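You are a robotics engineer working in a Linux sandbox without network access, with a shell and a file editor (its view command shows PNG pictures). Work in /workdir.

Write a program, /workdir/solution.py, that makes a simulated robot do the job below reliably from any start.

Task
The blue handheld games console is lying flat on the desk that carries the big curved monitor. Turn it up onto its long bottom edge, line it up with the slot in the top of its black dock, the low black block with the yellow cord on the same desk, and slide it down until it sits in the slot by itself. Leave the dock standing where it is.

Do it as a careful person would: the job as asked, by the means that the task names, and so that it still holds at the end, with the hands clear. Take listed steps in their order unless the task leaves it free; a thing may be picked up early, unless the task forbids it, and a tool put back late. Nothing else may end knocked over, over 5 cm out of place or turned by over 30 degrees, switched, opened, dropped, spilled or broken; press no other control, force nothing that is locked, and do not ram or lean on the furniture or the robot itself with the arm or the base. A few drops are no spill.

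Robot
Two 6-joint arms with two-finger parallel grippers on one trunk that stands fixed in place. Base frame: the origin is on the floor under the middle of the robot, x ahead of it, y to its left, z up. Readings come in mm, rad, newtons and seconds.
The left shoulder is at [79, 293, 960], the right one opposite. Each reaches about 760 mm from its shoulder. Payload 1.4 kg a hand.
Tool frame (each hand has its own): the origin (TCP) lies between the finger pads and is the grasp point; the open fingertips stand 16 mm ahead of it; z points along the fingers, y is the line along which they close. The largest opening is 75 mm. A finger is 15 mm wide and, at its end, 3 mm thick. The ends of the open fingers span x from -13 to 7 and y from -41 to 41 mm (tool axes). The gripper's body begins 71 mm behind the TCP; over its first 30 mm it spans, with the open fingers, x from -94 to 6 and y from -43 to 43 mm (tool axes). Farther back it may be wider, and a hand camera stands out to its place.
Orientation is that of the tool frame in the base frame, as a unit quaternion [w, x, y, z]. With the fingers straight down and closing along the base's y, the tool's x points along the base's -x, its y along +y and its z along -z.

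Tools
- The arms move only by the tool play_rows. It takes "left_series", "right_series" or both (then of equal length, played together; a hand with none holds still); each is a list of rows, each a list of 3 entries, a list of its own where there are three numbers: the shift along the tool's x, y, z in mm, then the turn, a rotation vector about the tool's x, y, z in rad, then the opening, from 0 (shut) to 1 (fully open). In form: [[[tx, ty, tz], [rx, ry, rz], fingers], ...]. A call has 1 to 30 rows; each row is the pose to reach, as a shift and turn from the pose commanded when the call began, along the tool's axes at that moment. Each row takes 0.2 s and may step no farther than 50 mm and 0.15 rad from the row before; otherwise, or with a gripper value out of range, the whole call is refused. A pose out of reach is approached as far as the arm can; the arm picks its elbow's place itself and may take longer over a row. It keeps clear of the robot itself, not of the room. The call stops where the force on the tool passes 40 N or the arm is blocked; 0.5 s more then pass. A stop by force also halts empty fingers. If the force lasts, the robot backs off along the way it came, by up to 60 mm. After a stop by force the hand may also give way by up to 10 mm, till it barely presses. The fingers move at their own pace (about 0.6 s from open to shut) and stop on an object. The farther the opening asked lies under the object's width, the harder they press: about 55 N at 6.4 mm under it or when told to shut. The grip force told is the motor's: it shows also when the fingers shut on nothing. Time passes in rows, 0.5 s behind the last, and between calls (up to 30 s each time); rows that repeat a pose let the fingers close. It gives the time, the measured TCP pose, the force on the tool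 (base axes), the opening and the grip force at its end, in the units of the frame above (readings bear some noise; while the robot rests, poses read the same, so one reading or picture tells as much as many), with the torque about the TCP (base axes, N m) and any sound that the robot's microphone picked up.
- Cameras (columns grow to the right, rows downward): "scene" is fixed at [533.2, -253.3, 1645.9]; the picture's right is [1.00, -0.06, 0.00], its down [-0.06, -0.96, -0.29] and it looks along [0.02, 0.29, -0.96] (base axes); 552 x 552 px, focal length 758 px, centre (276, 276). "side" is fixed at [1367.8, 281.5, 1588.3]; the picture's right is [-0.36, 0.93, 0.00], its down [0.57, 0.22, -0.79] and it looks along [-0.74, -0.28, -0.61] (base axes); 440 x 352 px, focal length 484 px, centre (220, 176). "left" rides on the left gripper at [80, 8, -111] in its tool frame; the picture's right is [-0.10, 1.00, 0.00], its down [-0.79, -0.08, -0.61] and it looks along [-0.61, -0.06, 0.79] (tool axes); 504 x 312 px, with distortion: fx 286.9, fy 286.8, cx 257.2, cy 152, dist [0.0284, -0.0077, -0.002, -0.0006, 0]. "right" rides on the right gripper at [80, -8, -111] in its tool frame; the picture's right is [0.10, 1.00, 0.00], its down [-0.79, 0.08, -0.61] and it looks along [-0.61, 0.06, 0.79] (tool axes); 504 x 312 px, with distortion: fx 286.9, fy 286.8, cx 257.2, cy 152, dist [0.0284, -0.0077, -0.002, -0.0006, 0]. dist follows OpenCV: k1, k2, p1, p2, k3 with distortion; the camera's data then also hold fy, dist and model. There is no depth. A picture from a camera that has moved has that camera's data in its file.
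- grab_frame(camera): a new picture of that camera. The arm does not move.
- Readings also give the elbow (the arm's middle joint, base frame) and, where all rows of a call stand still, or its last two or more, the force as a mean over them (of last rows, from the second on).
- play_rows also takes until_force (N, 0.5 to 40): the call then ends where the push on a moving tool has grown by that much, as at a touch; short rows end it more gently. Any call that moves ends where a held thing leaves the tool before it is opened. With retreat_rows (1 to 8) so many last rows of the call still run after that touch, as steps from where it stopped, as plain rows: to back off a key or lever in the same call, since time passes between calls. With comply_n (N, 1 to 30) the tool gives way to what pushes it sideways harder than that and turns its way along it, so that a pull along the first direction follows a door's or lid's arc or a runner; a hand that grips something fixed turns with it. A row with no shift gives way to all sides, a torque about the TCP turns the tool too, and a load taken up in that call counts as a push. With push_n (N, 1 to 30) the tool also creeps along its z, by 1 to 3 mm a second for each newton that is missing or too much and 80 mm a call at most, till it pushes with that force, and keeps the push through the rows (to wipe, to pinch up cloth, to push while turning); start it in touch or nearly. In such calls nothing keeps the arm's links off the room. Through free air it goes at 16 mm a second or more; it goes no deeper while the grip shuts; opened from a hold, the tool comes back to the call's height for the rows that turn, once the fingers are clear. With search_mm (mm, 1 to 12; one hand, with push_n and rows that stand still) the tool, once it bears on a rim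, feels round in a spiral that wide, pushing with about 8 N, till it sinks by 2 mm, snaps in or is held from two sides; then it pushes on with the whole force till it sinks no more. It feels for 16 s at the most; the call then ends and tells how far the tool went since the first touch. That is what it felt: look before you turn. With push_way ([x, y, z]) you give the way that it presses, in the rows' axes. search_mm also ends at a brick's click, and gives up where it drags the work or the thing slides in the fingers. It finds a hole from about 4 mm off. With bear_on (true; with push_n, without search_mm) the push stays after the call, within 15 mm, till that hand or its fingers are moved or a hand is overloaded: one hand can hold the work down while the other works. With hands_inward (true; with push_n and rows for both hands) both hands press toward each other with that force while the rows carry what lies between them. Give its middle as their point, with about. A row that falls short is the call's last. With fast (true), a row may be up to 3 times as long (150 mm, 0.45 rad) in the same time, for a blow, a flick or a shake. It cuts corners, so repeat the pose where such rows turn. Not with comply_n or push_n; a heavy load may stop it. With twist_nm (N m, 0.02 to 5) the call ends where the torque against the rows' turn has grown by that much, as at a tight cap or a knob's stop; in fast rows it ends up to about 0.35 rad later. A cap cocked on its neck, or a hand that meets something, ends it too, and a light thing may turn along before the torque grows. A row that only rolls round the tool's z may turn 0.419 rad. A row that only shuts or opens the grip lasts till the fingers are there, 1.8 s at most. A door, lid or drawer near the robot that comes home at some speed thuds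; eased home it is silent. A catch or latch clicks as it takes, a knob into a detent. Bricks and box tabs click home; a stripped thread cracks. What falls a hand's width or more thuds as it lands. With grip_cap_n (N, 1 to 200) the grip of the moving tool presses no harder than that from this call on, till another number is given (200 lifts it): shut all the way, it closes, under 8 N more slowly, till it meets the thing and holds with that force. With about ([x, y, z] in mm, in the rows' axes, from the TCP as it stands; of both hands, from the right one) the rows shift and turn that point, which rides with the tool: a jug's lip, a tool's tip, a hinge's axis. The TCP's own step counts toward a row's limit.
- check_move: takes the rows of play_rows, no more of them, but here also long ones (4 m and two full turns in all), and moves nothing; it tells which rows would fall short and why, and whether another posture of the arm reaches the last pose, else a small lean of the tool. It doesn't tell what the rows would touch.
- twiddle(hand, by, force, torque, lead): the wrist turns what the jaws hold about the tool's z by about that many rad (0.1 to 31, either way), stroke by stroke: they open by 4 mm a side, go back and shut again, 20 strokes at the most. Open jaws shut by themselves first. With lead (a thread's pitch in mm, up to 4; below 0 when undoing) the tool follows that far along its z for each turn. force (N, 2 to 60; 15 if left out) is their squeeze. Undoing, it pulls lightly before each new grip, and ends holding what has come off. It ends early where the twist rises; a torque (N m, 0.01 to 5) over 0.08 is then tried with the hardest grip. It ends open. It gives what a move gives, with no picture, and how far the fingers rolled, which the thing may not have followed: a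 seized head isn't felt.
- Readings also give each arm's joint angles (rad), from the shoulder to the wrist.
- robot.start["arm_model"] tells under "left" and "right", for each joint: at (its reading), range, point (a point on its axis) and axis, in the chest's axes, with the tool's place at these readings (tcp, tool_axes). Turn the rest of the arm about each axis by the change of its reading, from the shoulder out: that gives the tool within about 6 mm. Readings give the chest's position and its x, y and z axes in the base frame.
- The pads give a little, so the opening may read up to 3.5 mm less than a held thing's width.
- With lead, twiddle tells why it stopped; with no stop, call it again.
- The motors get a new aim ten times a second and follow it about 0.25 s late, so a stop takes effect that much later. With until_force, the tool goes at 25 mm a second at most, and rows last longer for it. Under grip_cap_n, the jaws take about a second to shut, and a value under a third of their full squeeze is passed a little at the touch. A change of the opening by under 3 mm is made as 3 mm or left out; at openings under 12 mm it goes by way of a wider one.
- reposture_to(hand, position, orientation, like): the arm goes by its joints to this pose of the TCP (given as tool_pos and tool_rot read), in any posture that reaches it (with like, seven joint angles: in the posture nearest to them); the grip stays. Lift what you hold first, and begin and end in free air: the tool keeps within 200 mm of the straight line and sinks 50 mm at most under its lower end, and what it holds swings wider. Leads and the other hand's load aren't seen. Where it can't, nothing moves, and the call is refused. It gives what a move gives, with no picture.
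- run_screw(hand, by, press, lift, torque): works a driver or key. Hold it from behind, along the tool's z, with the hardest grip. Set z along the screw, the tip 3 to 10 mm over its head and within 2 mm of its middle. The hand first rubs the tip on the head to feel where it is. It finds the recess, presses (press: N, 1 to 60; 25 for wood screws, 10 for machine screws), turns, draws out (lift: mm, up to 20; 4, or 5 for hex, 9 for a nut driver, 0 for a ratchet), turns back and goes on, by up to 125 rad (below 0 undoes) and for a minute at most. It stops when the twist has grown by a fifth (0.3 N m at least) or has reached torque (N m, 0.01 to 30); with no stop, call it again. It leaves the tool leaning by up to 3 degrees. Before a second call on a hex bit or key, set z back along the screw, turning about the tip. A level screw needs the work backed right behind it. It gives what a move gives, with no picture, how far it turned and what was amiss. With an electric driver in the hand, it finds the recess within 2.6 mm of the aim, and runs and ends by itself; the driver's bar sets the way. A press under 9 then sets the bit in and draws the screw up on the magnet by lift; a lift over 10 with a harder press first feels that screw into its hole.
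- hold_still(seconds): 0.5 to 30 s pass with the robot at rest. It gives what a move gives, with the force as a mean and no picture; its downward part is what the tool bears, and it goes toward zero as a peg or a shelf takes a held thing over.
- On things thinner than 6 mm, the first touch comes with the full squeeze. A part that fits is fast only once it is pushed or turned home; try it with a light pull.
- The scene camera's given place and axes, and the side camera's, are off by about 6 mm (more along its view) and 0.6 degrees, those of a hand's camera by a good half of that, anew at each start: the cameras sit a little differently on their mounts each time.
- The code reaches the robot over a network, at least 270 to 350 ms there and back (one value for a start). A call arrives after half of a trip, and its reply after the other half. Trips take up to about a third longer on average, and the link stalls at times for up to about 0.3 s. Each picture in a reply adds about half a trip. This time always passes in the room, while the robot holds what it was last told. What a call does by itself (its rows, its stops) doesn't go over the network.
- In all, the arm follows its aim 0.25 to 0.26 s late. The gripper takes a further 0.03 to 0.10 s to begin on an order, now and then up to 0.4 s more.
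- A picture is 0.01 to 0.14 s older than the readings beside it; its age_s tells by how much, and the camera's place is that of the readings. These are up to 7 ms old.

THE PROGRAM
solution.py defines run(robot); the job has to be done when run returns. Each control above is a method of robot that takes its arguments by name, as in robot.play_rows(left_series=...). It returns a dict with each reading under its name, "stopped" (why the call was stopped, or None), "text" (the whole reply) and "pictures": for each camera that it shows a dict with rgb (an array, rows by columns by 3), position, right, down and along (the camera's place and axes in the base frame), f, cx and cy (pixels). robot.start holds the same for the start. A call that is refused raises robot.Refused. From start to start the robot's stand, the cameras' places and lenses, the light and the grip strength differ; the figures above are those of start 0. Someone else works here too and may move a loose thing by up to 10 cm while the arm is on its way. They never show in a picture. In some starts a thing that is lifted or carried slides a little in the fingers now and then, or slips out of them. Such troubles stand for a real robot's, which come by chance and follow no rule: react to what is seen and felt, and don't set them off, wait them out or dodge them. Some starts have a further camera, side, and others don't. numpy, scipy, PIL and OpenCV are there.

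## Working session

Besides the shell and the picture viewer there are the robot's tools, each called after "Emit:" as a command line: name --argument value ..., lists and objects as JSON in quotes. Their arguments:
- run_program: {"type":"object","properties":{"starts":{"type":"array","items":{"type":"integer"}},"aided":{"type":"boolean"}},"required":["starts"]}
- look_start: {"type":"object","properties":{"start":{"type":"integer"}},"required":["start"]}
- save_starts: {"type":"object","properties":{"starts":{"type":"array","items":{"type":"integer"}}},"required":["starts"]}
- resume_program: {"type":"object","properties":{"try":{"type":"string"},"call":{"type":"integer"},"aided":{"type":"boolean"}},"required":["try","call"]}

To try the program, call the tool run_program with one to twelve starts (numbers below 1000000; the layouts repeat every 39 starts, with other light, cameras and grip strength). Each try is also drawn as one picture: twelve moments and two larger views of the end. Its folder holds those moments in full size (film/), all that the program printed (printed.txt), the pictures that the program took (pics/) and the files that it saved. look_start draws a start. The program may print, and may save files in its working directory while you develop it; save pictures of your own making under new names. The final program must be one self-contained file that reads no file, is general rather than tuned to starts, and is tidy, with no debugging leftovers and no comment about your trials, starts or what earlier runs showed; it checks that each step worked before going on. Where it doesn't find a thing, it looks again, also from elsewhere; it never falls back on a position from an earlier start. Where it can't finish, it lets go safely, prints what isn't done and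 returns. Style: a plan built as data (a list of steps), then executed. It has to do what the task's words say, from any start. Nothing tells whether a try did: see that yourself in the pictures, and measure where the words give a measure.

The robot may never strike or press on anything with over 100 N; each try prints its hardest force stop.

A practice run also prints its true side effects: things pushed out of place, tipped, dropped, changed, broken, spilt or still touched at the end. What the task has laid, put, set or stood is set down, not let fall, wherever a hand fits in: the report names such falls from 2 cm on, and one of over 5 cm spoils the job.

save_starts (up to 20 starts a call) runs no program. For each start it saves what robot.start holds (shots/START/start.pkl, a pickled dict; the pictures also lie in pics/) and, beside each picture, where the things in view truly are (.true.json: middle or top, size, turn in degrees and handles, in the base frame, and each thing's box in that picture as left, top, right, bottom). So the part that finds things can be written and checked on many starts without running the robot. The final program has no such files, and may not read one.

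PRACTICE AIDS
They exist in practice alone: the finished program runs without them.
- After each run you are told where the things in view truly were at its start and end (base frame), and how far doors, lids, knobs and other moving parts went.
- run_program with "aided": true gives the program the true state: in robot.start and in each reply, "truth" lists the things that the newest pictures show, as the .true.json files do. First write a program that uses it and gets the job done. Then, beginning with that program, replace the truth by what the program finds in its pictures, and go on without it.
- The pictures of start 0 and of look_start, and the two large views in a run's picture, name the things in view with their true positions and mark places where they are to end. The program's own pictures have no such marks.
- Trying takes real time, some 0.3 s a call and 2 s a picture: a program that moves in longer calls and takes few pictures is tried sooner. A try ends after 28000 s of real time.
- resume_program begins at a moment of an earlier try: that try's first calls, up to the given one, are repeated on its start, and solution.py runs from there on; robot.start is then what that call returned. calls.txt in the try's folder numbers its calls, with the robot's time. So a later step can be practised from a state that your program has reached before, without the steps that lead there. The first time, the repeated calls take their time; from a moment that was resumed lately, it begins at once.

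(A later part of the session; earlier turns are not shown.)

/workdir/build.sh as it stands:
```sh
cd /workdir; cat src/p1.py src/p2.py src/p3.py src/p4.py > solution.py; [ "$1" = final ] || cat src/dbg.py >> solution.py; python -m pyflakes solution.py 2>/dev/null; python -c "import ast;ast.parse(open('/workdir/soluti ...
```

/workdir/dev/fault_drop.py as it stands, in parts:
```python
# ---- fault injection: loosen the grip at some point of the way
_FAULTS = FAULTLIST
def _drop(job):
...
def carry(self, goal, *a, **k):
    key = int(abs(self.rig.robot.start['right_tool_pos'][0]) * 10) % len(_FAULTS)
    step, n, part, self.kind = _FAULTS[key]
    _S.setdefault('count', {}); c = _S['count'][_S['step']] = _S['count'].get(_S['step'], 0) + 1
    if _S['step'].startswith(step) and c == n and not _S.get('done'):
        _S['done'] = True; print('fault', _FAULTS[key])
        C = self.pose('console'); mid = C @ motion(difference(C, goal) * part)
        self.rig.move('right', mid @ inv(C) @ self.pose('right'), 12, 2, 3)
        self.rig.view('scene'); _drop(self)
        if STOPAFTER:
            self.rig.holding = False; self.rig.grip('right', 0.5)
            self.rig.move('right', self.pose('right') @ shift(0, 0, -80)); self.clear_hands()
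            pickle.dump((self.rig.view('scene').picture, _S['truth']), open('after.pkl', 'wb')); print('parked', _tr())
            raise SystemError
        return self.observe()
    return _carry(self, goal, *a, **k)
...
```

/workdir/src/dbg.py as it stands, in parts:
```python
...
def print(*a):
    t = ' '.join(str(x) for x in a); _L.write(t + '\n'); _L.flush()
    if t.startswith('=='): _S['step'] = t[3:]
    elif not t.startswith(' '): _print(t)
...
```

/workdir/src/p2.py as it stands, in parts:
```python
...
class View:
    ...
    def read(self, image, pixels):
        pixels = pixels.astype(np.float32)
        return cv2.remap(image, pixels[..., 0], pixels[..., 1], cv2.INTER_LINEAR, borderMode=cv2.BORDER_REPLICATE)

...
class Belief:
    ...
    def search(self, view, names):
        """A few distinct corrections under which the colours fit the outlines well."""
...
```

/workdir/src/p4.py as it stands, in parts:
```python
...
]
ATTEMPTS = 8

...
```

```bash
cd /workdir && cp -r src old/src_024 && awk '/== approach/{f=1} f' runs/024_start1/log.txt | grep -v '^  #[0-9]* \(left\|right\) .*XXX' | sed -E 's/dock \[628.*//; s/q4 //' | cut -c1-235 | awk '/^==|^Could/ || / scene / || /right at/ || /take/' | sed -n 1,110p
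```

```text
== approach
   right at [ 481. -130.  827.] cmd [153.9  98.8 -38.7] moved [153. 100. -37.] off [0.1 2.3 6.3] [ 0.2 -0.9  0.2] F [0.7, -0.9, 3.1] gap 75.1 -0.96 t 131.9   
  #36 scene cons:0.91/62 EST [-113.9 -236.4    9.1] ypr [-30.2  -0.   -0. ] grip [-45.9 -53.5 100.7] [ 24.    0.9 -24.7] TRUE [-113.3 -236.5    9. ] yaw -30 tilt 90 foot 0 
  #37 scene cons:0.89/60 EST [-114.1 -236.7    9.1] ypr [-29.7   0.   -0. ] grip [-46.3 -51.9 101.6] [ 24.2   0.5 -24.6] TRUE [-113.3 -236.5    9. ] yaw -30 tilt 90 foot 0 
   right at [ 507. -135.  732.] cmd [ 18.1 -16.1 -95.2] moved [ 20.1 -16.5 -95.4] off [2.1 1.9 6.1] [-0.4 -0.7  0.1] F [-1.8, 0.1, 5.9] gap 75.1 -1.43 t 135.4   
  #39 scene cons:0.90/61 EST [-114.  -236.6    9.1] ypr [-30.1   0.   -0. ] grip [-19.6 -57.4   3.8] [ 15.8   0.3 -16.1] TRUE [-113.3 -236.5    9. ] yaw -30 tilt 90 foot 0 
  #40 scene cons:0.88/60 EST [-114.1 -236.8    9.1] ypr [-29.8   0.   -0. ] grip [-20.1 -56.3   3.9] [ 15.9  -0.1 -16.1] TRUE [-113.3 -236.5    9. ] yaw -30 tilt 90 foot 0 
== take hold
   right at [520. -81. 735.] cmd [38.5 42.4  1.5] moved [37.4 41.6  3.3] off [1.1 1.1 7.9] [-0.1 -0.8  0.4] F [0.0, -1.3, 0.0] gap 75.1 -1.45 t 138.5   
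   right at [522. -80. 734.] cmd [ 1.1  0.8 -1.8] moved [ 2.   0.4 -0.7] off [2.  0.7 9. ] [ 0.1 -1.   0.2] F [-1.7, -0.7, 1.6] gap 75.1 -1.45 t 139.7   
   right at [521. -80. 733.] cmd [-1.   0.4 -1.1] moved [-0.6  0.2 -1. ] off [2.4 0.4 9.1] [ 0.3 -0.9  0.1] F [-0.6, -1.4, 0.5] gap 75.1 -1.45 t 140.9   
   right at [527. -78. 731.] cmd [ 7.7 -2.2  0.9] moved [ 6.5 -1.  -2.2] off [1.2 1.7 6. ] [-0.2 -0.4 -0. ] F [-1.2, -0.2, 3.9] gap 75.1 -1.47 t 142.7   
   right at [529. -77. 733.] cmd [ 1.2 -1.3  3.1] moved [ 1.9 -0.5  1.8] off [1.9 2.4 4.7] [-0.2 -0.5 -0.4] F [0.3, 0.1, 1.3] gap 75.1 -1.48 t 143.8   
   right at [528. -78. 733.] cmd [-0.7 -0.7  1.3] moved [-0.9 -0.1  0.1] off [1.7 3.  3.5] [-0.2 -0.5 -0.2] F [-1.9, 0.3, 2.1] gap 75.1 -1.48 t 145.1   
   right at [529. -81. 732.] cmd [ 0.4 -3.1  1.3] moved [-1.1 -3.1 -1. ] off [0.2 3.  1.2] [-0.2 -0.3 -0.1] F [-0.3, -0.2, -2.3] gap 75.1 -1.47 t 146.9   
   right at [529. -81. 732.] cmd [ 1.5 -0.   2.3] moved [ 0.1 -0.   0.2] off [-1.2  3.  -0.9] [ 0.1 -0.2 -0.1] F [-0.6, 1.1, -0.6] gap 75.1 -1.47 t 148.1   
   right at [529. -80. 732.] cmd [1.4 0.  2.1] moved [0.4 0.1 0.3] off [-2.1  3.  -2.6] [0.2 0.  0. ] F [-0.5, 0.5, -3.6] gap 75.1 -1.47 t 149.3   
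   right at [531. -80. 735.] cmd [ 1.1 -0.   2.3] moved [ 1.4 -0.5  2.5] off [-1.9  2.5 -2.4] [ 0.3 -0.   0.2] F [-0.7, 0.0, -2.3] gap 75.1 -1.46 t 151.1   
   right at [528. -80. 735.] cmd [ 0.8  1.8 10.5] moved [-3.   1.6 -0.2] off [ -5.7   2.3 -13.1] [ 0.7  1.8 -0.1] F [1.8, -0.2, -5.8] gap 34.0 -1.43 t 153.6   
   right at [531. -78. 749.] cmd [0. 0. 0.] moved [ 4.1  0.7 13.9] off [-1.6  3.   0.8] [1.  0.4 0.1] F [0.3, 0.3, -1.0] gap 17.8 -1.44 t 155.0   
  #49 scene cons:0.92/58 EST [-109.8 -234.1   22.7] ypr [-29.7   1.  -14.5] grip [-1.5 -0.1 -0. ] [ 0. -0. -0.] TRUE [-108.8 -234.4   22. ] yaw -30 tilt 76 foot -1 
== turn it up
   right at [525. -66. 772.] cmd [ 5.8 13.2 36.8] moved [ 0.1 13.2 23.8] off [ -7.3   3.1 -12.3] [ 0.8  2.1 -0. ] F [0.8, 0.2, -6.3] gap 17.8 -0.88 t 159.2   
   right at [524. -66. 774.] cmd [ 5.7 -0.  13. ] moved [-0.7  0.   2. ] off [-13.7   3.1 -23.3] [ 0.7  4.3 -0.1] F [1.4, 0.7, -4.9] gap 17.8 -0.86 t 160.4   
  #52 scene cons:0.89/48 EST [-116.4 -225.4   43.3] ypr [-30.8   0.6 -41. ] grip [-0.1 -0.3 -0. ] [ 0.1  1.3 -0.1] TRUE [-114.4 -225.7   40. ] yaw -32 tilt 49 foot -1 
   right at [534. -14. 816.] cmd [33.9 40.8 31. ] moved [33.4 40.9 41.6] off [-14.1   3.2 -12.7] [1.3 3.5 0.9] F [-5.3, -5.3, -1.0] gap 17.8 0.13 t 166.0   
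   right at [538. -13. 812.] cmd [  0.5  -0.1 -10.6] moved [ 4.  -0.3 -3.6] off [-10.6   3.1  -5.6] [0.8 2.1 1. ] F [-4.0, -2.3, 0.0] gap 17.8 0.12 t 167.2   
   right at [541. -11. 812.] cmd [-3.6  0.2 -7. ] moved [ 3.   0.2 -0.6] off [-4.   3.1  0.8] [0.4 0.7 0.7] F [-5.0, -4.5, -0.1] gap 17.8 0.13 t 168.4   
  #55 scene cons:0.68/23 EST [ -87.7 -188.9   49. ] ypr [-32.5   2.9 -89.5] grip [  7.  -16.    0.2] [ 0.1 -5.2 -0.1] TRUE [ -86.1 -187.5   49. ] yaw -32 tilt 2 foot -2 
== bring it to the dock
Could not bring it to the dock: the console has slid in the fingers.
== set it down
   right at [540. -10. 806.] cmd [-1.2  1.  -5.2] moved [-0.6  1.4 -5.8] off [-3.4  3.5  0.2] [1.2 1.1 0.5] F [0.8, 0.7, -0.6] gap 17.8 0.05 t 171.7   
   right at [538. -10. 806.] cmd [-4.   3.1 -2.2] moved [-0.8  1.1 -0.5] off [-0.2  1.5  1.9] [ 0.6 -0.   0. ] F [4.5, 4.0, -0.3] gap 17.8 0.03 t 172.9   
   right at [539. -10. 805.] cmd [0. 0. 0.] moved [-0.  -0.7 -0.5] off [-0.2  0.8  1.4] [ 0.6 -0.   0. ] F [0.0, -0.3, -0.9] gap 44.8 0.03 t 175.2   
== take hold
   right at [526. -10. 797.] cmd [-12.7   6.9 -16.4] moved [-10.6   6.1  -7.8] off [ 1.9  0.  10. ] [-0.1 -1.1  0. ] F [1.9, 1.0, 0.7] gap 44.8 0.11 t 176.3   
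   right at [524. -11. 787.] cmd [-2.1  0.8 -8.6] moved [ -2.7   0.6 -10.3] off [ 1.3 -0.1  8.4] [-0.4 -0.8 -0.1] F [-3.6, -2.6, 1.4] gap 44.8 0.12 t 177.6   
   right at [524. -10. 787.] cmd [0.6 0.2 1.7] moved [0.2 0.4 0.1] off [0.8 0.1 6.8] [-0.5 -0.5 -0.2] F [-1.1, -0.8, 0.4] gap 44.8 0.12 t 178.8   
   right at [529.  -9. 783.] cmd [ 7.2 -3.4 -5.2] moved [ 5.6 -1.4 -4.1] off [-0.8  2.1  7.8] [-0.4 -0.2  0.2] F [-4.2, -2.8, 2.2] gap 44.8 0.10 t 180.5   
   right at [532. -10. 782.] cmd [ 1.6 -2.  -1.1] moved [ 1.6 -1.9 -0.7] off [-0.8  2.3  8.2] [-0.  -0.2  0.3] F [-0.3, -0.4, 0.5] gap 44.8 0.09 t 181.7   
   right at [535.  -9. 784.] cmd [-0.1 -2.6 -0.2] moved [ 3.3 -0.8  1.5] off [2.7 4.1 9.9] [ 0.3 -1.   0.3] F [-3.1, -2.3, 2.4] gap 44.8 0.08 t 183.5   
   right at [534. -11. 783.] cmd [-3.4 -1.8 -1.7] moved [-1.5 -1.7 -1.2] off [ 4.6  4.1 10.4] [ 0.4 -1.5  0.2] F [-3.1, -1.8, 2.3] gap 44.8 0.08 t 184.8   
   right at [533. -13. 781.] cmd [-2.  -0.1 -0.5] moved [-2.5 -0.8 -1.7] off [4.1 3.3 9.2] [ 0.5 -1.5  0.1] F [1.2, 1.3, 1.5] gap 44.8 0.08 t 186.0   
   right at [532. -13. 780.] cmd [0.4 0.5 0.2] moved [-0.7  0.2 -0.6] off [3.1 3.1 8.4] [ 0.5 -1.3 -0.1] F [-3.0, -2.9, 1.8] gap 33.8 0.09 t 187.8   
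   right at [532. -14. 780.] cmd [0. 0. 0.] moved [-0.5 -0.2 -0.2] off [2.6 2.9 8.2] [ 0.5 -1.1 -0. ] F [-3.2, -2.1, 1.4] gap 17.8 0.09 t 189.2   
  #61 scene cons:0.69/25 EST [ -88.5 -191.    44. ] ypr [-32.3   0.6 -88.9] grip [-0.2  1.8  0.3] [ 0.2 -0.2 -0. ] TRUE [ -86.6 -188.4   46. ] yaw -32 tilt 0 foot 0 
== bring it to the dock
   right at [526. -17. 790.] cmd [-0.   0.2 25.6] moved [-6.8 -0.   9.8] off [-4.2  2.6 -7.6] [0.7 0.6 0.4] F [3.8, 1.2, -3.9] gap 17.8 0.15 t 192.3   
   right at [524. -17. 793.] cmd [ 6.8  0.2 15.8] moved [-1.3  0.3  3. ] off [-12.3   2.7 -20.4] [0.8 3.2 0.7] F [6.1, 4.7, -6.1] gap 17.8 0.18 t 193.6   
   right at [525. -17. 795.] cmd [ 8.1 -0.  12.8] moved [ 0.4 -0.2  2.4] off [-20.1   2.5 -30.8] [0.8 5.7 1.1] F [5.0, 3.8, -5.3] gap 17.8 0.18 t 194.8   
  #64 scene cons:0.54/20 EST [ -98.4 -192.7   48.8] ypr [-32.    1.2 -91.7] grip [-0.2 -7.   0.2] [ 0.2  0.9 -0.1] TRUE [ -96.9 -190.8   50. ] yaw -32 tilt 2 foot 2 
   right at [536. -10. 819.] cmd [ 9.7  1.5 19.7] moved [12.9  0.8 24. ] off [-16.9   1.7 -26.6] [-0.   5.2  0.5] F [0.9, -0.7, -3.8] gap 18.6 0.22 t 197.8   
   right at [538.  -9. 823.] cmd [-3.1  0.8 -4.3] moved [ 3.  -0.3  4. ] off [-10.8   0.6 -18.3] [-0.4  3.3  0.1] F [5.1, 4.4, -3.2] gap 17.3 0.19 t 198.9   
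   right at [539. -10. 822.] cmd [-6.1  1.1 -8.3] moved [-0.4 -0.9 -0.9] off [ -5.1  -1.4 -10.9] [-0.6  1.4 -0.4] F [3.8, 3.7, -1.8] gap 17.3 0.18 t 200.2   
  #67 scene cons:0.62/21 EST [ -85.9 -188.8   47.2] ypr [-32.8   3.5 -88.8] grip [  1.8 -29.4   0.2] [ 0.1 -4.8 -0.1] TRUE [ -88.8 -186.1   47. ] yaw -34 tilt 0 foot 0 
  #70 scene cons:0.62/20 EST [ -89.5 -187.7   45.3] ypr [-32.8   0.5 -89. ] grip [  8.1 -39.7  -0. ] [-0.1 -1.7 -0.1] TRUE [ -88.8 -186.1   47. ] yaw -34 tilt 0 foot 0 
Could not bring it to the dock: the console has slid in the fingers.
== set it down
   right at [537.  -8. 822.] cmd [0.  1.  2.7] moved [-0.3  2.4  0.1] off [ -5.4   0.  -13.5] [ 0.3  1.5 -0.3] F [1.5, -0.1, -4.6] gap 17.3 0.19 t 205.1   
   right at [536.  -8. 821.] cmd [ -5.1  -1.4 -13.9] moved [-0.9  0.5 -1.5] off [-1.2  1.9 -1.1] [ 0.7 -0.1  0.2] F [2.9, 2.7, -1.4] gap 17.3 0.18 t 206.9   
   right at [537.  -9. 821.] cmd [0. 0. 0.] moved [ 0.1 -0.9  0. ] off [-1.1  1.1 -1.1] [0.8 0.  0.1] F [-0.6, 0.1, -0.2] gap 45.4 0.18 t 208.7   
== take hold
   right at [525.  -6. 795.] cmd [-12.5   7.6 -37.7] moved [ -8.8   7.7 -25.6] off [ 2.5  1.2 11. ] [ 0.3 -0.9  0.4] F [0.3, -0.4, 2.5] gap 45.4 0.12 t 210.3   
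   right at [522.  -8. 784.] cmd [ -3.7  -0.2 -12.1] moved [ -3.4   0.1 -11.8] off [ 2.8  1.4 11.3] [-0.1 -1.2  0.2] F [1.9, 1.9, 1.8] gap 45.4 0.10 t 211.5   
   right at [521.  -9. 782.] cmd [-0.3 -0.2 -0.3] moved [-1.6 -0.2 -2. ] off [1.6 1.5 9.6] [-0.1 -1.   0.1] F [-4.0, -3.3, 1.6] gap 45.4 0.11 t 212.7   
   right at [526.  -7. 779.] cmd [ 7.5 -3.  -0.7] moved [ 5.  -1.2 -2.2] off [-0.9  3.3  8.1] [-0.1 -0.7  0.1] F [-3.3, -1.7, 1.0] gap 45.4 0.11 t 214.5   
   right at [530.  -7. 782.] cmd [ 2.4 -1.8  1.5] moved [ 4.  -1.8  2.3] off [0.7 3.2 8.8] [ 0.1 -0.8 -0.1] F [-4.8, -4.2, 2.1] gap 45.4 0.11 t 215.8   
   right at [531.  -7. 782.] cmd [-1.6  0.  -0.8] moved [ 0.1 -0.2  0. ] off [2.5 3.  9.6] [ 0.2 -0.9 -0.3] F [-1.3, 1.3, 0.9] gap 45.4 0.11 t 217.0   
   right at [532.  -8. 781.] cmd [-0.7 -2.  -2. ] moved [ 0.5 -1.3 -0.7] off [ 3.7  3.7 10.9] [ 0.6 -1.5 -0.3] F [0.8, 1.8, 0.4] gap 33.5 0.10 t 218.8   
   right at [532.  -8. 781.] cmd [0. 0. 0.] moved [-0.3 -0.3 -0.2] off [ 3.4  3.4 10.7] [ 0.4 -1.2  0. ] F [-1.5, -0.8, 2.0] gap 17.8 0.10 t 220.2   
  #75 scene cons:0.67/24 EST [ -90.5 -187.4   44.5] ypr [-33.3   0.4 -89. ] grip [ 2.  -0.1  0.1] [ 0.  -0.4 -0.1] TRUE [ -89.6 -185.6   46. ] yaw -34 tilt 0 foot 0 
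== bring it to the dock
   right at [528. -12. 786.] cmd [ 0.   0.2 25.7] moved [-4.5 -1.   4.9] off [ -1.1   2.2 -10.1] [0.8 0.2 0.2] F [6.6, 5.4, -4.7] gap 17.8 0.14 t 223.3   
   right at [526. -13. 804.] cmd [ 4.5  1.2 20.8] moved [-2.2 -0.2 18. ] off [ -7.9   0.8 -12.9] [0.6 1.9 0.2] F [1.4, -0.6, -0.1] gap 17.8 0.20 t 224.6   
   right at [526. -12. 803.] cmd [6.8 1.4 2.8] moved [ 0.3  0.3 -0.3] off [-14.4  -0.3 -15.9] [0.3 3.7 0.3] F [1.2, -0.6, -0.1] gap 17.8 0.20 t 225.8   
  #78 scene cons:0.65/24 EST [-100.5 -188.1   45.4] ypr [-33.4   1.5 -91.1] grip [  5.5 -17.7   0.3] [ 0.1 -0.7 -0.1] TRUE [ -99.5 -187.2   46. ] yaw -33 tilt 2 foot 0 
Could not bring it to the dock: the console has slid in the fingers.
== set it down
   right at [526. -12. 803.] cmd [-1.  -0.   0.7] moved [ 0.4  0.6 -0.5] off [-13.    0.3 -17.1] [0.4 4.1 0.3] F [4.6, 3.0, -0.4] gap 17.8 0.15 t 228.8   
   right at [525. -12. 801.] cmd [-14.4  -0.3 -18.9] moved [-1.8  0.5 -1.5] off [-0.3  1.1  0.3] [ 0.2 -0.3  0.1] F [-2.4, -3.0, -0.3] gap 17.8 0.12 t 231.3   
   right at [524. -13. 801.] cmd [ 0. -0. -0.] moved [-0.5 -0.4 -0.1] off [-0.9  0.7  0.2] [-0.  -0.2 -0. ] F [-0.9, -2.0, -0.4] gap 44.8 0.12 t 232.7   
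== take hold
   right at [514. -11. 790.] cmd [-10.6   6.5 -16.9] moved [ -8.6   6.3 -10.8] off [1.1 0.4 6.3] [-0.1 -0.4  0.3] F [1.7, 0.6, 1.2] gap 44.8 0.09 t 233.9   
   right at [513. -11. 788.] cmd [-2.   0.2 -6.1] moved [-1.   0.3 -2.6] off [2.2 0.5 9.8] [ 0.1 -0.9  0.1] F [-4.3, -5.1, 2.5] gap 44.8 0.08 t 235.2   
   right at [512. -11. 785.] cmd [-1.  -0.  -3.5] moved [-0.8  0.3 -2.8] off [ 2.5  0.8 10.5] [ 0.3 -1.  -0. ] F [0.1, -0.4, 2.2] gap 44.8 0.07 t 236.4   
   right at [515. -13. 780.] cmd [ 5.4 -5.3 -3.8] moved [ 2.1 -2.7 -5.4] off [-0.9  3.5  9. ] [-0.  -0.9 -0. ] F [-1.8, -1.5, 1.4] gap 44.8 0.05 t 238.1   
   right at [522. -13. 781.] cmd [ 3.3 -2.6  1.6] moved [ 5.7 -3.1  1.6] off [1.5 3.  9. ] [ 0.  -1.2 -0.3] F [-0.7, -0.5, 0.6] gap 44.8 0.06 t 239.3   
   right at [521. -12. 781.] cmd [-2.4  0.4 -0. ] moved [-0.3  1.3 -0.5] off [3.6 3.9 8.5] [ 0.4 -1.3 -0.3] F [0.5, 1.1, 1.2] gap 44.8 0.06 t 240.5   
   right at [517. -17. 775.] cmd [-3.1 -2.8 -0.1] moved [-5.8 -2.9 -6.1] off [0.8 3.8 2.5] [ 0.1 -0.4  0.1] F [2.3, 2.8, -0.2] gap 44.8 0.04 t 242.2   
   right at [517. -18. 775.] cmd [2.8 0.1 6. ] moved [-0.4 -0.3  0. ] off [-2.4  3.4 -3.4] [0.  0.5 0.2] F [-0.4, 0.0, -1.6] gap 44.8 0.05 t 243.5   
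   right at [518. -17. 777.] cmd [3.2 0.5 6. ] moved [ 0.9 -0.2  2.6] off [-4.7  2.7 -6.8] [-0.   1.2  0.3] F [-1.3, -1.0, -2.0] gap 44.8 0.05 t 244.7   
   right at [522. -15. 784.] cmd [2.7 0.4 3.4] moved [ 4.8 -0.1  6.4] off [-2.6  2.2 -3.8] [ 0.1  0.4 -0.2] F [-0.1, -0.5, -1.9] gap 44.8 0.03 t 246.4   
   right at [521. -16. 782.] cmd [-2.1  0.5 -3. ] moved [-1.3 -0.3 -1.2] off [-1.8  1.4 -2.1] [-0.  -0.1 -0.3] F [3.1, 3.3, -2.6] gap 44.8 0.02 t 247.6   
   right at [518. -16. 781.] cmd [-0.8  0.8 -1.8] moved [-2.2  1.2 -1.4] off [-3.2  1.8 -1.7] [-0.   0.3 -0. ] F [-1.7, -1.5, -1.0] gap 44.8 0.04 t 248.8   
   right at [521. -14. 783.] cmd [ 1.7  0.6 -1.6] moved [3.3 0.2 2.2] off [-1.6  1.4  2.1] [ 0.   0.1 -0.1] F [-1.9, -2.1, 0.7] gap 33.8 0.03 t 250.6   
   right at [522. -14. 784.] cmd [0. 0. 0.] moved [0.9 0.1 0.5] off [-0.7  1.4  2.6] [ 0.1 -0.3 -0. ] F [1.3, 1.4, 0.6] gap 17.8 0.02 t 252.0   
  #85 scene cons:0.72/26 EST [ -99.5 -183.9   44.9] ypr [-31.2  -0.2 -89.1] grip [ 2.6 -3.9  0.2] [ 0.1 -0.6 -0.1] TRUE [ -98.5 -183.2   46. ] yaw -32 tilt 0 foot 0 
== bring it to the dock
   right at [513. -20. 792.] cmd [ 0.2  0.2 26.3] moved [-10.4  -1.2   8.1] off [-11.2   0.1 -15.7] [0.2 2.1 0. ] F [-2.9, -3.0, -3.2] gap 17.8 0.12 t 255.3   
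   right at [513. -19. 795.] cmd [10.5  1.3 18.2] moved [-0.1  0.7  3.5] off [-21.8  -0.5 -30.4] [0.1 5.5 0.4] F [-1.4, -1.7, -5.9] gap 17.8 0.15 t 256.5   
   right at [518. -14. 804.] cmd [10.6  0.6 14.7] moved [6.8 2.4 8.8] off [-25.6   1.2 -36.4] [0.2 7.2 1. ] F [-1.8, -2.4, -5.6] gap 17.8 0.14 t 257.7   
  #88 scene cons:0.62/22 EST [-103.9 -182.    60.5] ypr [-30.7   2.  -90.8] grip [ 2.3 -2.8  0.2] [ 0.1 -1.  -0.1] TRUE [-102.9 -180.8   61. ] yaw -31 tilt 2 foot 11 
   right at [524.  -9. 815.] cmd [ 4.  -1.2  6.5] moved [ 8.   1.1 10.8] off [-21.6   3.4 -32. ] [0.6 6.4 1.3] F [6.9, 7.2, -5.2] gap 17.8 0.09 t 260.7   
   right at [523. -12. 812.] cmd [-4.  -2.2 -4.3] moved [-2.6 -1.5 -2.7] off [-20.2   4.2 -30.4] [0.8 6.  1.6] F [4.3, 2.4, -3.9] gap 17.8 0.09 t 261.9   
   right at [522. -13. 811.] cmd [-1.4 -0.8 -1.6] moved [-1.4 -0.5 -1.2] off [-20.2   4.5 -30. ] [0.9 5.8 1.7] F [4.9, 3.4, -4.2] gap 17.8 0.09 t 263.1   
  #91 scene cons:0.70/26 EST [ -99.5 -182.9   70.9] ypr [-30.8  -0.1 -89.7] grip [ 2.1 -2.9  0.1] [ 0.1 -1.2 -0.1] TRUE [ -98.5 -180.9   72. ] yaw -31 tilt 0 foot 25 
   right at [570.  56. 820.] cmd [77.6 42.8  5.1] moved [74.6 38.8  9.2] off [-23.2   0.5 -25.9] [-0.6  5.7  0.4] F [-6.5, -5.9, -2.3] gap 17.8 0.19 t 268.3   
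   right at [570.  62. 816.] cmd [ 3.   3.9 -4.1] moved [ 3.3  4.5 -4.1] off [-22.9   1.1 -25.9] [-0.6  5.8  0.2] F [-7.8, -5.7, -2.3] gap 17.8 0.20 t 269.5   
  #96 scene cons:0.94/31 EST [ -7.4 -81.8  71.9] ypr [ -0.3   1.4 -89.8] grip [ 1.3 -3.1  0.1] [ 0.  -1.6 -0.1] TRUE [ -7.  -81.2  72. ] yaw 0 tilt 1 foot 23 
```

```bash
cd /workdir && cat > dev/slides.py <<'E'
import glob,re,numpy as np,sys
for run in sorted(glob.glob('/workdir/runs/0*_start*'),key=lambda r:(int(r.split('start')[1]),r)):
    try: L=open(run+'/log.txt').read().splitlines()
    except: continue
    if int(run.split('/')[-1][:3])<int(sys.argv[1]): continue
    step='';t=0;prev=None;ev=[];held=0;t0=None;fault=any('FAULT' in l for l in L);gaps=[]
    for l in L:
        if l.startswith('=='):
            step=l[3:]
            if step.startswith(('take','set','let','clear')): prev=None
        m=re.search(r' t (\d+\.?\d*)',l)
        if m:
            tn=float(m.group(1))
            if step[:4] in('turn','brin','line') or step.startswith('slide it d'):
                held+=tn-t
                g=re.search(r'gap (\S+)',l)
                if g and l.startswith('   right') and not 17.2<float(g.group(1))<18.3: gaps.append((round(tn),float(g.group(1))))
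            t=tn
        if l.startswith('  #') and ' scene ' in l and 'grip [' in l and (step[:4] in('take','turn','brin','line') or step.startswith('slide it d')):
            m=re.search(r'grip \[(.*?)\] \[(.*?)\]',l); g=np.r_[np.array(m.group(1).split(),float)[:2],float(m.group(2).split()[1])]
            if prev is not None and (np.abs(g-prev)>[5,5,4]).any(): ev.append(f"{step[:4]}@{t:.0f}/{held:.0f}:{(g-prev).round().astype(int).tolist()}")
            prev=g
    if held: print(run.split('/')[-1].ljust(13),'F' if fault else ' ',f'held {held:3.0f}',*ev,gaps[:4] if gaps else '')
E
python dev/slides.py 8 | cut -c1-220
```

```text
009_start0      held  58 
015_start0    F held  29 
016_start0    F held  48 [(77, 38.1), (78, 38.1), (84, 75.1)]
018_start0    F held  98 turn@61/14:[12, -18, -2] brin@67/20:[0, -7, 1] brin@91/24:[0, -6, 2] brin@110/43:[0, -15, -10] brin@110/43:[5, -15, 5] brin@149/62:[0, 0, -5] [(107, 21.5)]
020_start0      held  68 turn@184/15:[14, -27, -5] [(182, 18.5)]
024_start0      held  57 
008_start1      held  76 brin@55/25:[0, 0, -5] 
015_start1    F held  12 
016_start1    F held  24 [(49, 37.8), (51, 37.8), (56, 74.8)]
018_start1    F held  75 turn@62/11:[9, -18, -4] 
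020_start1      held  59 
023_start1      held  53 
024_start1      held  79 turn@168/13:[7, -16, -6] brin@195/19:[0, -9, 1] brin@200/24:[2, -22, -6] brin@200/24:[6, -10, 3] brin@226/30:[4, -18, 0] [(198, 18.6)]
008_start2      held  57 
015_start2    F held  30 
016_start2    F held  42 [(70, 38.0), (72, 38.0), (77, 75.0)]
018_start2    F held  68 slid@119/45:[25, -31, -2] 
020_start2      held  54 
023_start2      held  54 
009_start3      held  68 
015_start3    F held  19 
016_start3    F held  32 [(58, 37.4), (60, 37.4), (65, 75.0)]
018_start3    F held  72 brin@64/20:[24, -52, -2] 
020_start3      held  55 
023_start3      held  56 
024_start3      held  53 
009_start4      held  67 turn@52/14:[4, -18, 1] 
009_start5      held  77 
009_start6      held  75 
009_start7      held  84 
015_start7    F held  39 brin@62/25:[-1, -1, -5] 
016_start7    F held  47 [(82, 38.1), (83, 38.1), (89, 74.9)]
009_start8      held  60 
015_start8    F held  26 
016_start8    F held  40 [(65, 38.1), (67, 38.1), (72, 75.0)]
018_start8    F held  28 
020_start8      held  54 
024_start8      held  54 
009_start9      held  83 
015_start9    F held  10 
016_start9    F held  23 [(51, 37.8), (52, 37.8), (57, 74.7)]
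018_start9    F held  55 turn@49/5:[0, -10, 1] 
023_start9      held  53 
024_start9      held  60 
015_start10   F held  34 
012_start12     held  54 
012_start13     held  93 slid@99/61:[1, -7, -6] 
012_start14     held  75 
012_start15     held  76 
012_start16     held  62 
012_start17     held  62 
012_start18     held  69 
012_start19     held  82 
012_start20     held  81 
012_start21     held  70 
012_start22     held  68 
013_start22     held  56 
012_start23     held  62 
013_start24     held  52 
014_start25     held  55 
014_start26     held  62 
014_start28     held  57 
014_start29     held  66 turn@47/14:[6, -17, -5] 
014_start30     held  49 
014_start31     held  58 turn@50/13:[1, 2, -5] 
014_start32     held  48 
014_start33     held  58 
014_start34     held  60 brin@59/25:[1, 1, -4] 
014_start35     held  55 
014_start36     held  78 
014_start37     held  55 
017_start38     held  72 turn@52/14:[-10, -4, -1] brin@59/21:[0, 0, -5] 
017_start39     held  57 
017_start40     held  84 
017_start41     held  56 
017_start42     held  57 
017_start43     held  51 
```

```bash
cd /workdir && sed -i 's/^ATTEMPTS = 8/ATTEMPTS = 12/' src/p4.py && sh build.sh; sed "s/FAULTLIST/[('turn',1,0.9,'d'),('turn',2,0.5,'d'),('bring',1,1.0,'d'),('bring',2,0.6,'d'),('line',1,0.5,'d'),('line',2,1.0,'d'),('slide it d',2,0.5,'d')]/; s/STOPAFTER/False/" dev/fault_drop.py >> solution.py; tail -5 solution.py
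```

```text
Job.carry = carry
_run2 = run
def run(robot):
    try: _run2(robot)
    except SystemError: pass
```

Emit:
run_program --starts '[0,1,2,3,4,5,7,8,9,10]' --aided true

```text
start 0: the program ran to its end; ended at 185 s after 153 calls; force stops 0; side effects: none; picture: runs/025_start0/film.png
truly, at the start (base frame, mm): handheld console middle [640.0, -166.0, 729.0], turned 0.0 degrees; console dock slot top [628.0, 85.0, 732.0], turned 28.0 degrees; console dock middle [628.0, 85.0, 770.0], turned 28.0 degrees; curved monitor power button middle [719.0, -11.0, 901.0], slid to -0.0 (shut 0.0, open 2.0)
truly, at the end (base frame, mm): handheld console middle [622.0, 83.0, 778.0], turned 28.0 degrees; console dock slot top [628.0, 85.0, 732.0], turned 28.0 degrees; console dock middle [628.0, 85.0, 770.0], turned 28.0 degrees; curved monitor power button middle [719.0, -11.0, 901.0], slid to -0.0 (shut 0.0, open 2.0); coiled earphone lead middle [900.0, -120.0, 724.0], turned 117.0 degrees
truly, parts that move: curved monitor power button slides from 0 (shut) to 2 (open) mm: -0 at the start, -0 to -0 on the way, -0 at the end
Could not bring it to the dock: the console has slid in the fingers.
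fault ('bring', 2, 0.6, 'd')
FAULT drop at TRUE [ -98.2 -169.8   61. ] yaw -26 tilt 2 foot 12 dock [628.0, 85.0] 28.0
after 17.8 TRUE [-100.8 -166.1   46. ] yaw -27 tilt 1 foot 0 dock [628.0, 85.0] 28.0
Could not bring it to the dock: the console has slid in the fingers.
Done: the console sits in its dock.

start 1: the program ran to its end; ended at 149 s after 127 calls; force stops 0; side effects: none; picture: runs/025_start1/film.png
truly, at the start (base frame, mm): handheld console middle [640.0, -66.0, 729.0], turned 0.0 degrees; console dock slot top [628.0, 185.0, 732.0], turned 28.0 degrees; console dock middle [628.0, 185.0, 770.0], turned 28.0 degrees
truly, at the end (base frame, mm): handheld console middle [621.0, 183.0, 778.0], turned 28.0 degrees; console dock slot top [628.0, 185.0, 732.0], turned 28.0 degrees; console dock middle [628.0, 185.0, 770.0], turned 28.0 degrees; coiled earphone lead middle [900.0, -20.0, 724.0], turned 117.0 degrees
truly, parts that move: curved monitor power button slides from 0 (shut) to 2 (open) mm: -0 at the start, -0 to -0 on the way, -0 at the end
fault ('turn', 2, 0.5, 'd')
FAULT drop at TRUE [-102.9 -197.8   49. ] yaw -29 tilt 23 foot 1 dock [628.0, 185.0] 28.0
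after 17.8 TRUE [ -94.9 -182.8   45. ] yaw -28 tilt 25 foot 0 dock [628.0, 185.0] 28.0
Could not bring it to the dock: the console has slid in the fingers.
Done: the console sits in its dock.

start 2: the program ran to its end; ended at 113 s after 94 calls; force stops 0; side effects: none; picture: runs/025_start2/film.png
truly, at the start (base frame, mm): handheld console middle [590.0, -116.0, 729.0], turned 0.0 degrees; console dock slot top [578.0, 135.0, 732.0], turned 28.0 degrees; console dock middle [578.0, 135.0, 770.0], turned 28.0 degrees; curved monitor power button middle [669.0, 39.0, 901.0], slid to -0.0 (shut 0.0, open 2.0)
truly, at the end (base frame, mm): handheld console middle [583.0, 143.0, 778.0], turned 28.0 degrees; console dock slot top [582.0, 138.0, 732.0], turned 28.0 degrees; console dock middle [582.0, 138.0, 770.0], turned 28.0 degrees; curved monitor power button middle [669.0, 39.0, 901.0], slid to -0.0 (shut 0.0, open 2.0); round marker middle [851.0, 225.0, 729.0], turned -60.0 degrees; coiled earphone lead middle [850.0, -70.0, 724.0], turned 117.0 degrees; round marker middle [891.0, 100.0, 729.0], turned -15.0 degrees
truly, parts that move: curved monitor power button slides from 0 (shut) to 2 (open) mm: -0 at the start, -0 to -0 on the way, -0 at the end
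fault ('slide it d', 2, 0.5, 'd')
FAULT drop at TRUE [-8.9  0.2 78. ] yaw 0 tilt 0 foot 32 dock [578.0, 135.0] 28.0
after 17.5 TRUE [ 2.8  3.1 58. ] yaw -1 tilt 1 foot 12 dock [579.0, 136.0] 28.0
Could not slide it down: the console has slid in the fingers.
Done: the console sits in its dock.

start 3: the program ran to its end; ended at 145 s after 123 calls; force stops 0; side effects: none; picture: runs/025_start3/film.png
truly, at the start (base frame, mm): handheld console middle [640.0, -116.0, 729.0], turned 0.0 degrees; console dock slot top [628.0, 135.0, 732.0], turned 28.0 degrees; console dock middle [628.0, 135.0, 770.0], turned 28.0 degrees; curved monitor power button middle [719.0, 39.0, 901.0], slid to -0.0 (shut 0.0, open 2.0)
truly, at the end (base frame, mm): handheld console middle [622.0, 131.0, 778.0], turned 28.0 degrees; console dock slot top [628.0, 135.0, 732.0], turned 28.0 degrees; console dock middle [628.0, 135.0, 770.0], turned 28.0 degrees; curved monitor power button middle [719.0, 39.0, 901.0], slid to -0.0 (shut 0.0, open 2.0)
truly, parts that move: curved monitor power button slides from 0 (shut) to 2 (open) mm: -0 at the start, -0 to -0 on the way, -0 at the end
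fault ('bring', 1, 1.0, 'd')
FAULT drop at TRUE [ -0.4 -85.9  73. ] yaw -1 tilt 1 foot 25 dock [628.0, 135.0] 28.0
after 17.4 TRUE [-10.2 -85.2  47. ] yaw -1 tilt 1 foot 0 dock [628.0, 135.0] 28.0
Could not bring it to the dock: the console has slid in the fingers.
Done: the console sits in its dock.

start 4: the program ran to its end; ended at 117 s after 91 calls; force stops 0; side effects: console dock is still touched; picture: runs/025_start4/film.png
truly, at the start (base frame, mm): handheld console middle [640.0, -166.0, 729.0], turned 0.0 degrees; console dock slot top [628.0, 85.0, 732.0], turned 28.0 degrees; console dock middle [628.0, 85.0, 770.0], turned 28.0 degrees
truly, at the end (base frame, mm): handheld console middle [623.0, 88.0, 778.0], turned 24.0 degrees; console dock slot top [625.0, 90.0, 732.0], turned 24.0 degrees; console dock middle [625.0, 90.0, 770.0], turned 24.0 degrees; curved monitor power button middle [719.0, -11.0, 901.0], slid to -0.0 (shut 0.0, open 2.0); round marker middle [901.0, 175.0, 729.0], turned -60.0 degrees; coiled earphone lead middle [900.0, -120.0, 724.0], turned 117.0 degrees; round marker middle [941.0, 50.0, 729.0], turned -15.0 degrees
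truly, parts that move: curved monitor power button slides from 0 (shut) to 2 (open) mm: -0 at the start, -0 to -0 on the way, -0 at the end
fault ('slide it d', 2, 0.5, 'd')
FAULT drop at TRUE [-4.5  0.1 80. ] yaw 0 tilt 1 foot 33 dock [628.0, 85.0] 28.0
after 17.8 TRUE [-3.1  0.5 58. ] yaw 0 tilt 0 foot 12 dock [629.0, 86.0] 27.0
Could not slide it down: the console has slid in the fingers.
Done: the console sits in its dock.

start 5: the program ran to its end; ended at 156 s after 133 calls; force stops 0; side effects: none; picture: runs/025_start5/film.png
truly, at the start (base frame, mm): handheld console middle [640.0, -66.0, 729.0], turned 0.0 degrees; console dock slot top [628.0, 185.0, 732.0], turned 28.0 degrees; console dock middle [628.0, 185.0, 770.0], turned 28.0 degrees
truly, at the end (base frame, mm): handheld console middle [625.0, 184.0, 778.0], turned 28.0 degrees; console dock slot top [628.0, 185.0, 732.0], turned 28.0 degrees; console dock middle [628.0, 185.0, 770.0], turned 28.0 degrees
truly, parts that move: curved monitor power button slides from 0 (shut) to 2 (open) mm: -0 at the start, -0 to -0 on the way, -0 at the end
fault ('turn', 2, 0.5, 'd')
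FAULT drop at TRUE [ -99.8 -196.1   46. ] yaw -30 tilt 24 foot 0 dock [628.0, 185.0] 28.0
after 17.6 TRUE [ -96.  -189.1   47. ] yaw -29 tilt 25 foot -1 dock [628.0, 185.0] 28.0
Could not bring it to the dock: the console has slid in the fingers.
Done: the console sits in its dock.

start 7: the program ran to its end; ended at 189 s after 162 calls; force stops 0; side effects: none; picture: runs/025_start7/film.png
truly, at the start (base frame, mm): handheld console middle [640.0, -116.0, 729.0], turned 0.0 degrees; console dock slot top [628.0, 135.0, 732.0], turned 28.0 degrees; console dock middle [628.0, 135.0, 770.0], turned 28.0 degrees; curved monitor power button middle [719.0, 39.0, 901.0], slid to -0.0 (shut 0.0, open 2.0)
truly, at the end (base frame, mm): handheld console middle [628.0, 139.0, 778.0], turned 28.0 degrees; console dock slot top [628.0, 135.0, 732.0], turned 28.0 degrees; console dock middle [628.0, 135.0, 770.0], turned 28.0 degrees; curved monitor power button middle [719.0, 39.0, 901.0], slid to -0.0 (shut 0.0, open 2.0)
truly, parts that move: curved monitor power button slides from 0 (shut) to 2 (open) mm: -0 at the start, -0 to -0 on the way, -0 at the end
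Could not bring it to the dock: the console has slid in the fingers.
fault ('bring', 2, 0.6, 'd')
FAULT drop at TRUE [ -77.6 -169.4   67. ] yaw -28 tilt 0 foot 21 dock [628.0, 135.0] 28.0
after 17.3 TRUE [ -75.  -170.8   46. ] yaw -32 tilt 1 foot 0 dock [628.0, 135.0] 28.0
Could not bring it to the dock: the console has slid in the fingers.
Done: the console sits in its dock.

start 8: the program ran to its end; ended at 561 s after 362 calls; force stops 0; side effects: none; picture: runs/025_start8/film.png
truly, at the start (base frame, mm): handheld console middle [640.0, -166.0, 729.0], turned 0.0 degrees; console dock slot top [628.0, 85.0, 732.0], turned 28.0 degrees; console dock middle [628.0, 85.0, 770.0], turned 28.0 degrees
truly, at the end (base frame, mm): handheld console middle [620.0, 83.0, 778.0], turned 28.0 degrees; console dock slot top [628.0, 85.0, 732.0], turned 28.0 degrees; console dock middle [628.0, 85.0, 770.0], turned 28.0 degrees; curved monitor power button middle [719.0, -11.0, 901.0], slid to -0.0 (shut 0.0, open 2.0); coiled earphone lead middle [900.0, -120.0, 724.0], turned 117.0 degrees
truly, parts that move: curved monitor power button slides from 0 (shut) to 2 (open) mm: -0 at the start, -0 to -0 on the way, -0 at the end
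fault ('line', 1, 0.5, 'd')
FAULT drop at TRUE [ -3.5 -34.4 105. ] yaw 0 tilt 1 foot 59 dock [628.0, 85.0] 28.0
after 0.0 TRUE [-16.3 -62.7  46. ] yaw -2 tilt 0 foot 0 dock [628.0, 85.0] 28.0
Could not line it up with the slot: the console slipped out of the fingers.
Could not approach: the console has been moved.
Could not approach: the console has been moved.
Could not approach: the console has been moved.
Could not approach: the console has been moved.
Could not approach: the console has been moved.
Could not approach: the console has been moved.
Could not approach: the console has been moved.
Could not approach: the console has been moved.
Could not approach: the console has been moved.
Done: the console sits in its dock.

start 9: the program ran to its end; ended at 116 s after 99 calls; force stops 0; side effects: none; picture: runs/025_start9/film.png
truly, at the start (base frame, mm): handheld console middle [640.0, -66.0, 729.0], turned 0.0 degrees; console dock slot top [628.0, 185.0, 732.0], turned 28.0 degrees; console dock middle [628.0, 185.0, 770.0], turned 28.0 degrees; curved monitor power button middle [719.0, 89.0, 901.0], slid to -0.0 (shut 0.0, open 2.0)
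truly, at the end (base frame, mm): handheld console middle [626.0, 184.0, 778.0], turned 28.0 degrees; console dock slot top [628.0, 185.0, 732.0], turned 28.0 degrees; console dock middle [628.0, 185.0, 770.0], turned 28.0 degrees; curved monitor power button middle [719.0, 89.0, 901.0], slid to -0.0 (shut 0.0, open 2.0)
truly, parts that move: curved monitor power button slides from 0 (shut) to 2 (open) mm: -0 at the start, -0 to -0 on the way, -0 at the end
fault ('turn', 1, 0.9, 'd')
FAULT drop at TRUE [-107.8 -215.6   38. ] yaw -28 tilt 51 foot -1 dock [628.0, 185.0] 28.0
after 17.7 TRUE [-105.1 -212.5   37. ] yaw -30 tilt 51 foot -1 dock [628.0, 185.0] 28.0
Done: the console sits in its dock.

start 10: the program ran to its end; ended at 205 s after 170 calls; force stops 0; side effects: none; picture: runs/025_start10/film.png
truly, at the start (base frame, mm): handheld console middle [590.0, -116.0, 729.0], turned 0.0 degrees; console dock slot top [578.0, 135.0, 732.0], turned 28.0 degrees; console dock middle [578.0, 135.0, 770.0], turned 28.0 degrees; curved monitor power button middle [669.0, 39.0, 901.0], slid to -0.0 (shut 0.0, open 2.0)
truly, at the end (base frame, mm): handheld console middle [574.0, 135.0, 778.0], turned 28.0 degrees; console dock slot top [577.0, 138.0, 732.0], turned 28.0 degrees; console dock middle [577.0, 138.0, 770.0], turned 28.0 degrees; curved monitor power button middle [669.0, 39.0, 901.0], slid to -0.0 (shut 0.0, open 2.0); coiled earphone lead middle [850.0, -70.0, 724.0], turned 117.0 degrees
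truly, parts that move: curved monitor power button slides from 0 (shut) to 2 (open) mm: -0 at the start, -0 to -0 on the way, -0 at the end
fault ('line', 1, 0.5, 'd')
FAULT drop at TRUE [ -5.3 -33.4 112. ] yaw 0 tilt 1 foot 64 dock [578.0, 135.0] 28.0
after 0.0 TRUE [ -3.5 -51.4  46. ] yaw 6 tilt 0 foot 0 dock [577.0, 138.0] 28.0
Could not line it up with the slot: the console slipped out of the fingers.
Done: the console sits in its dock.
```

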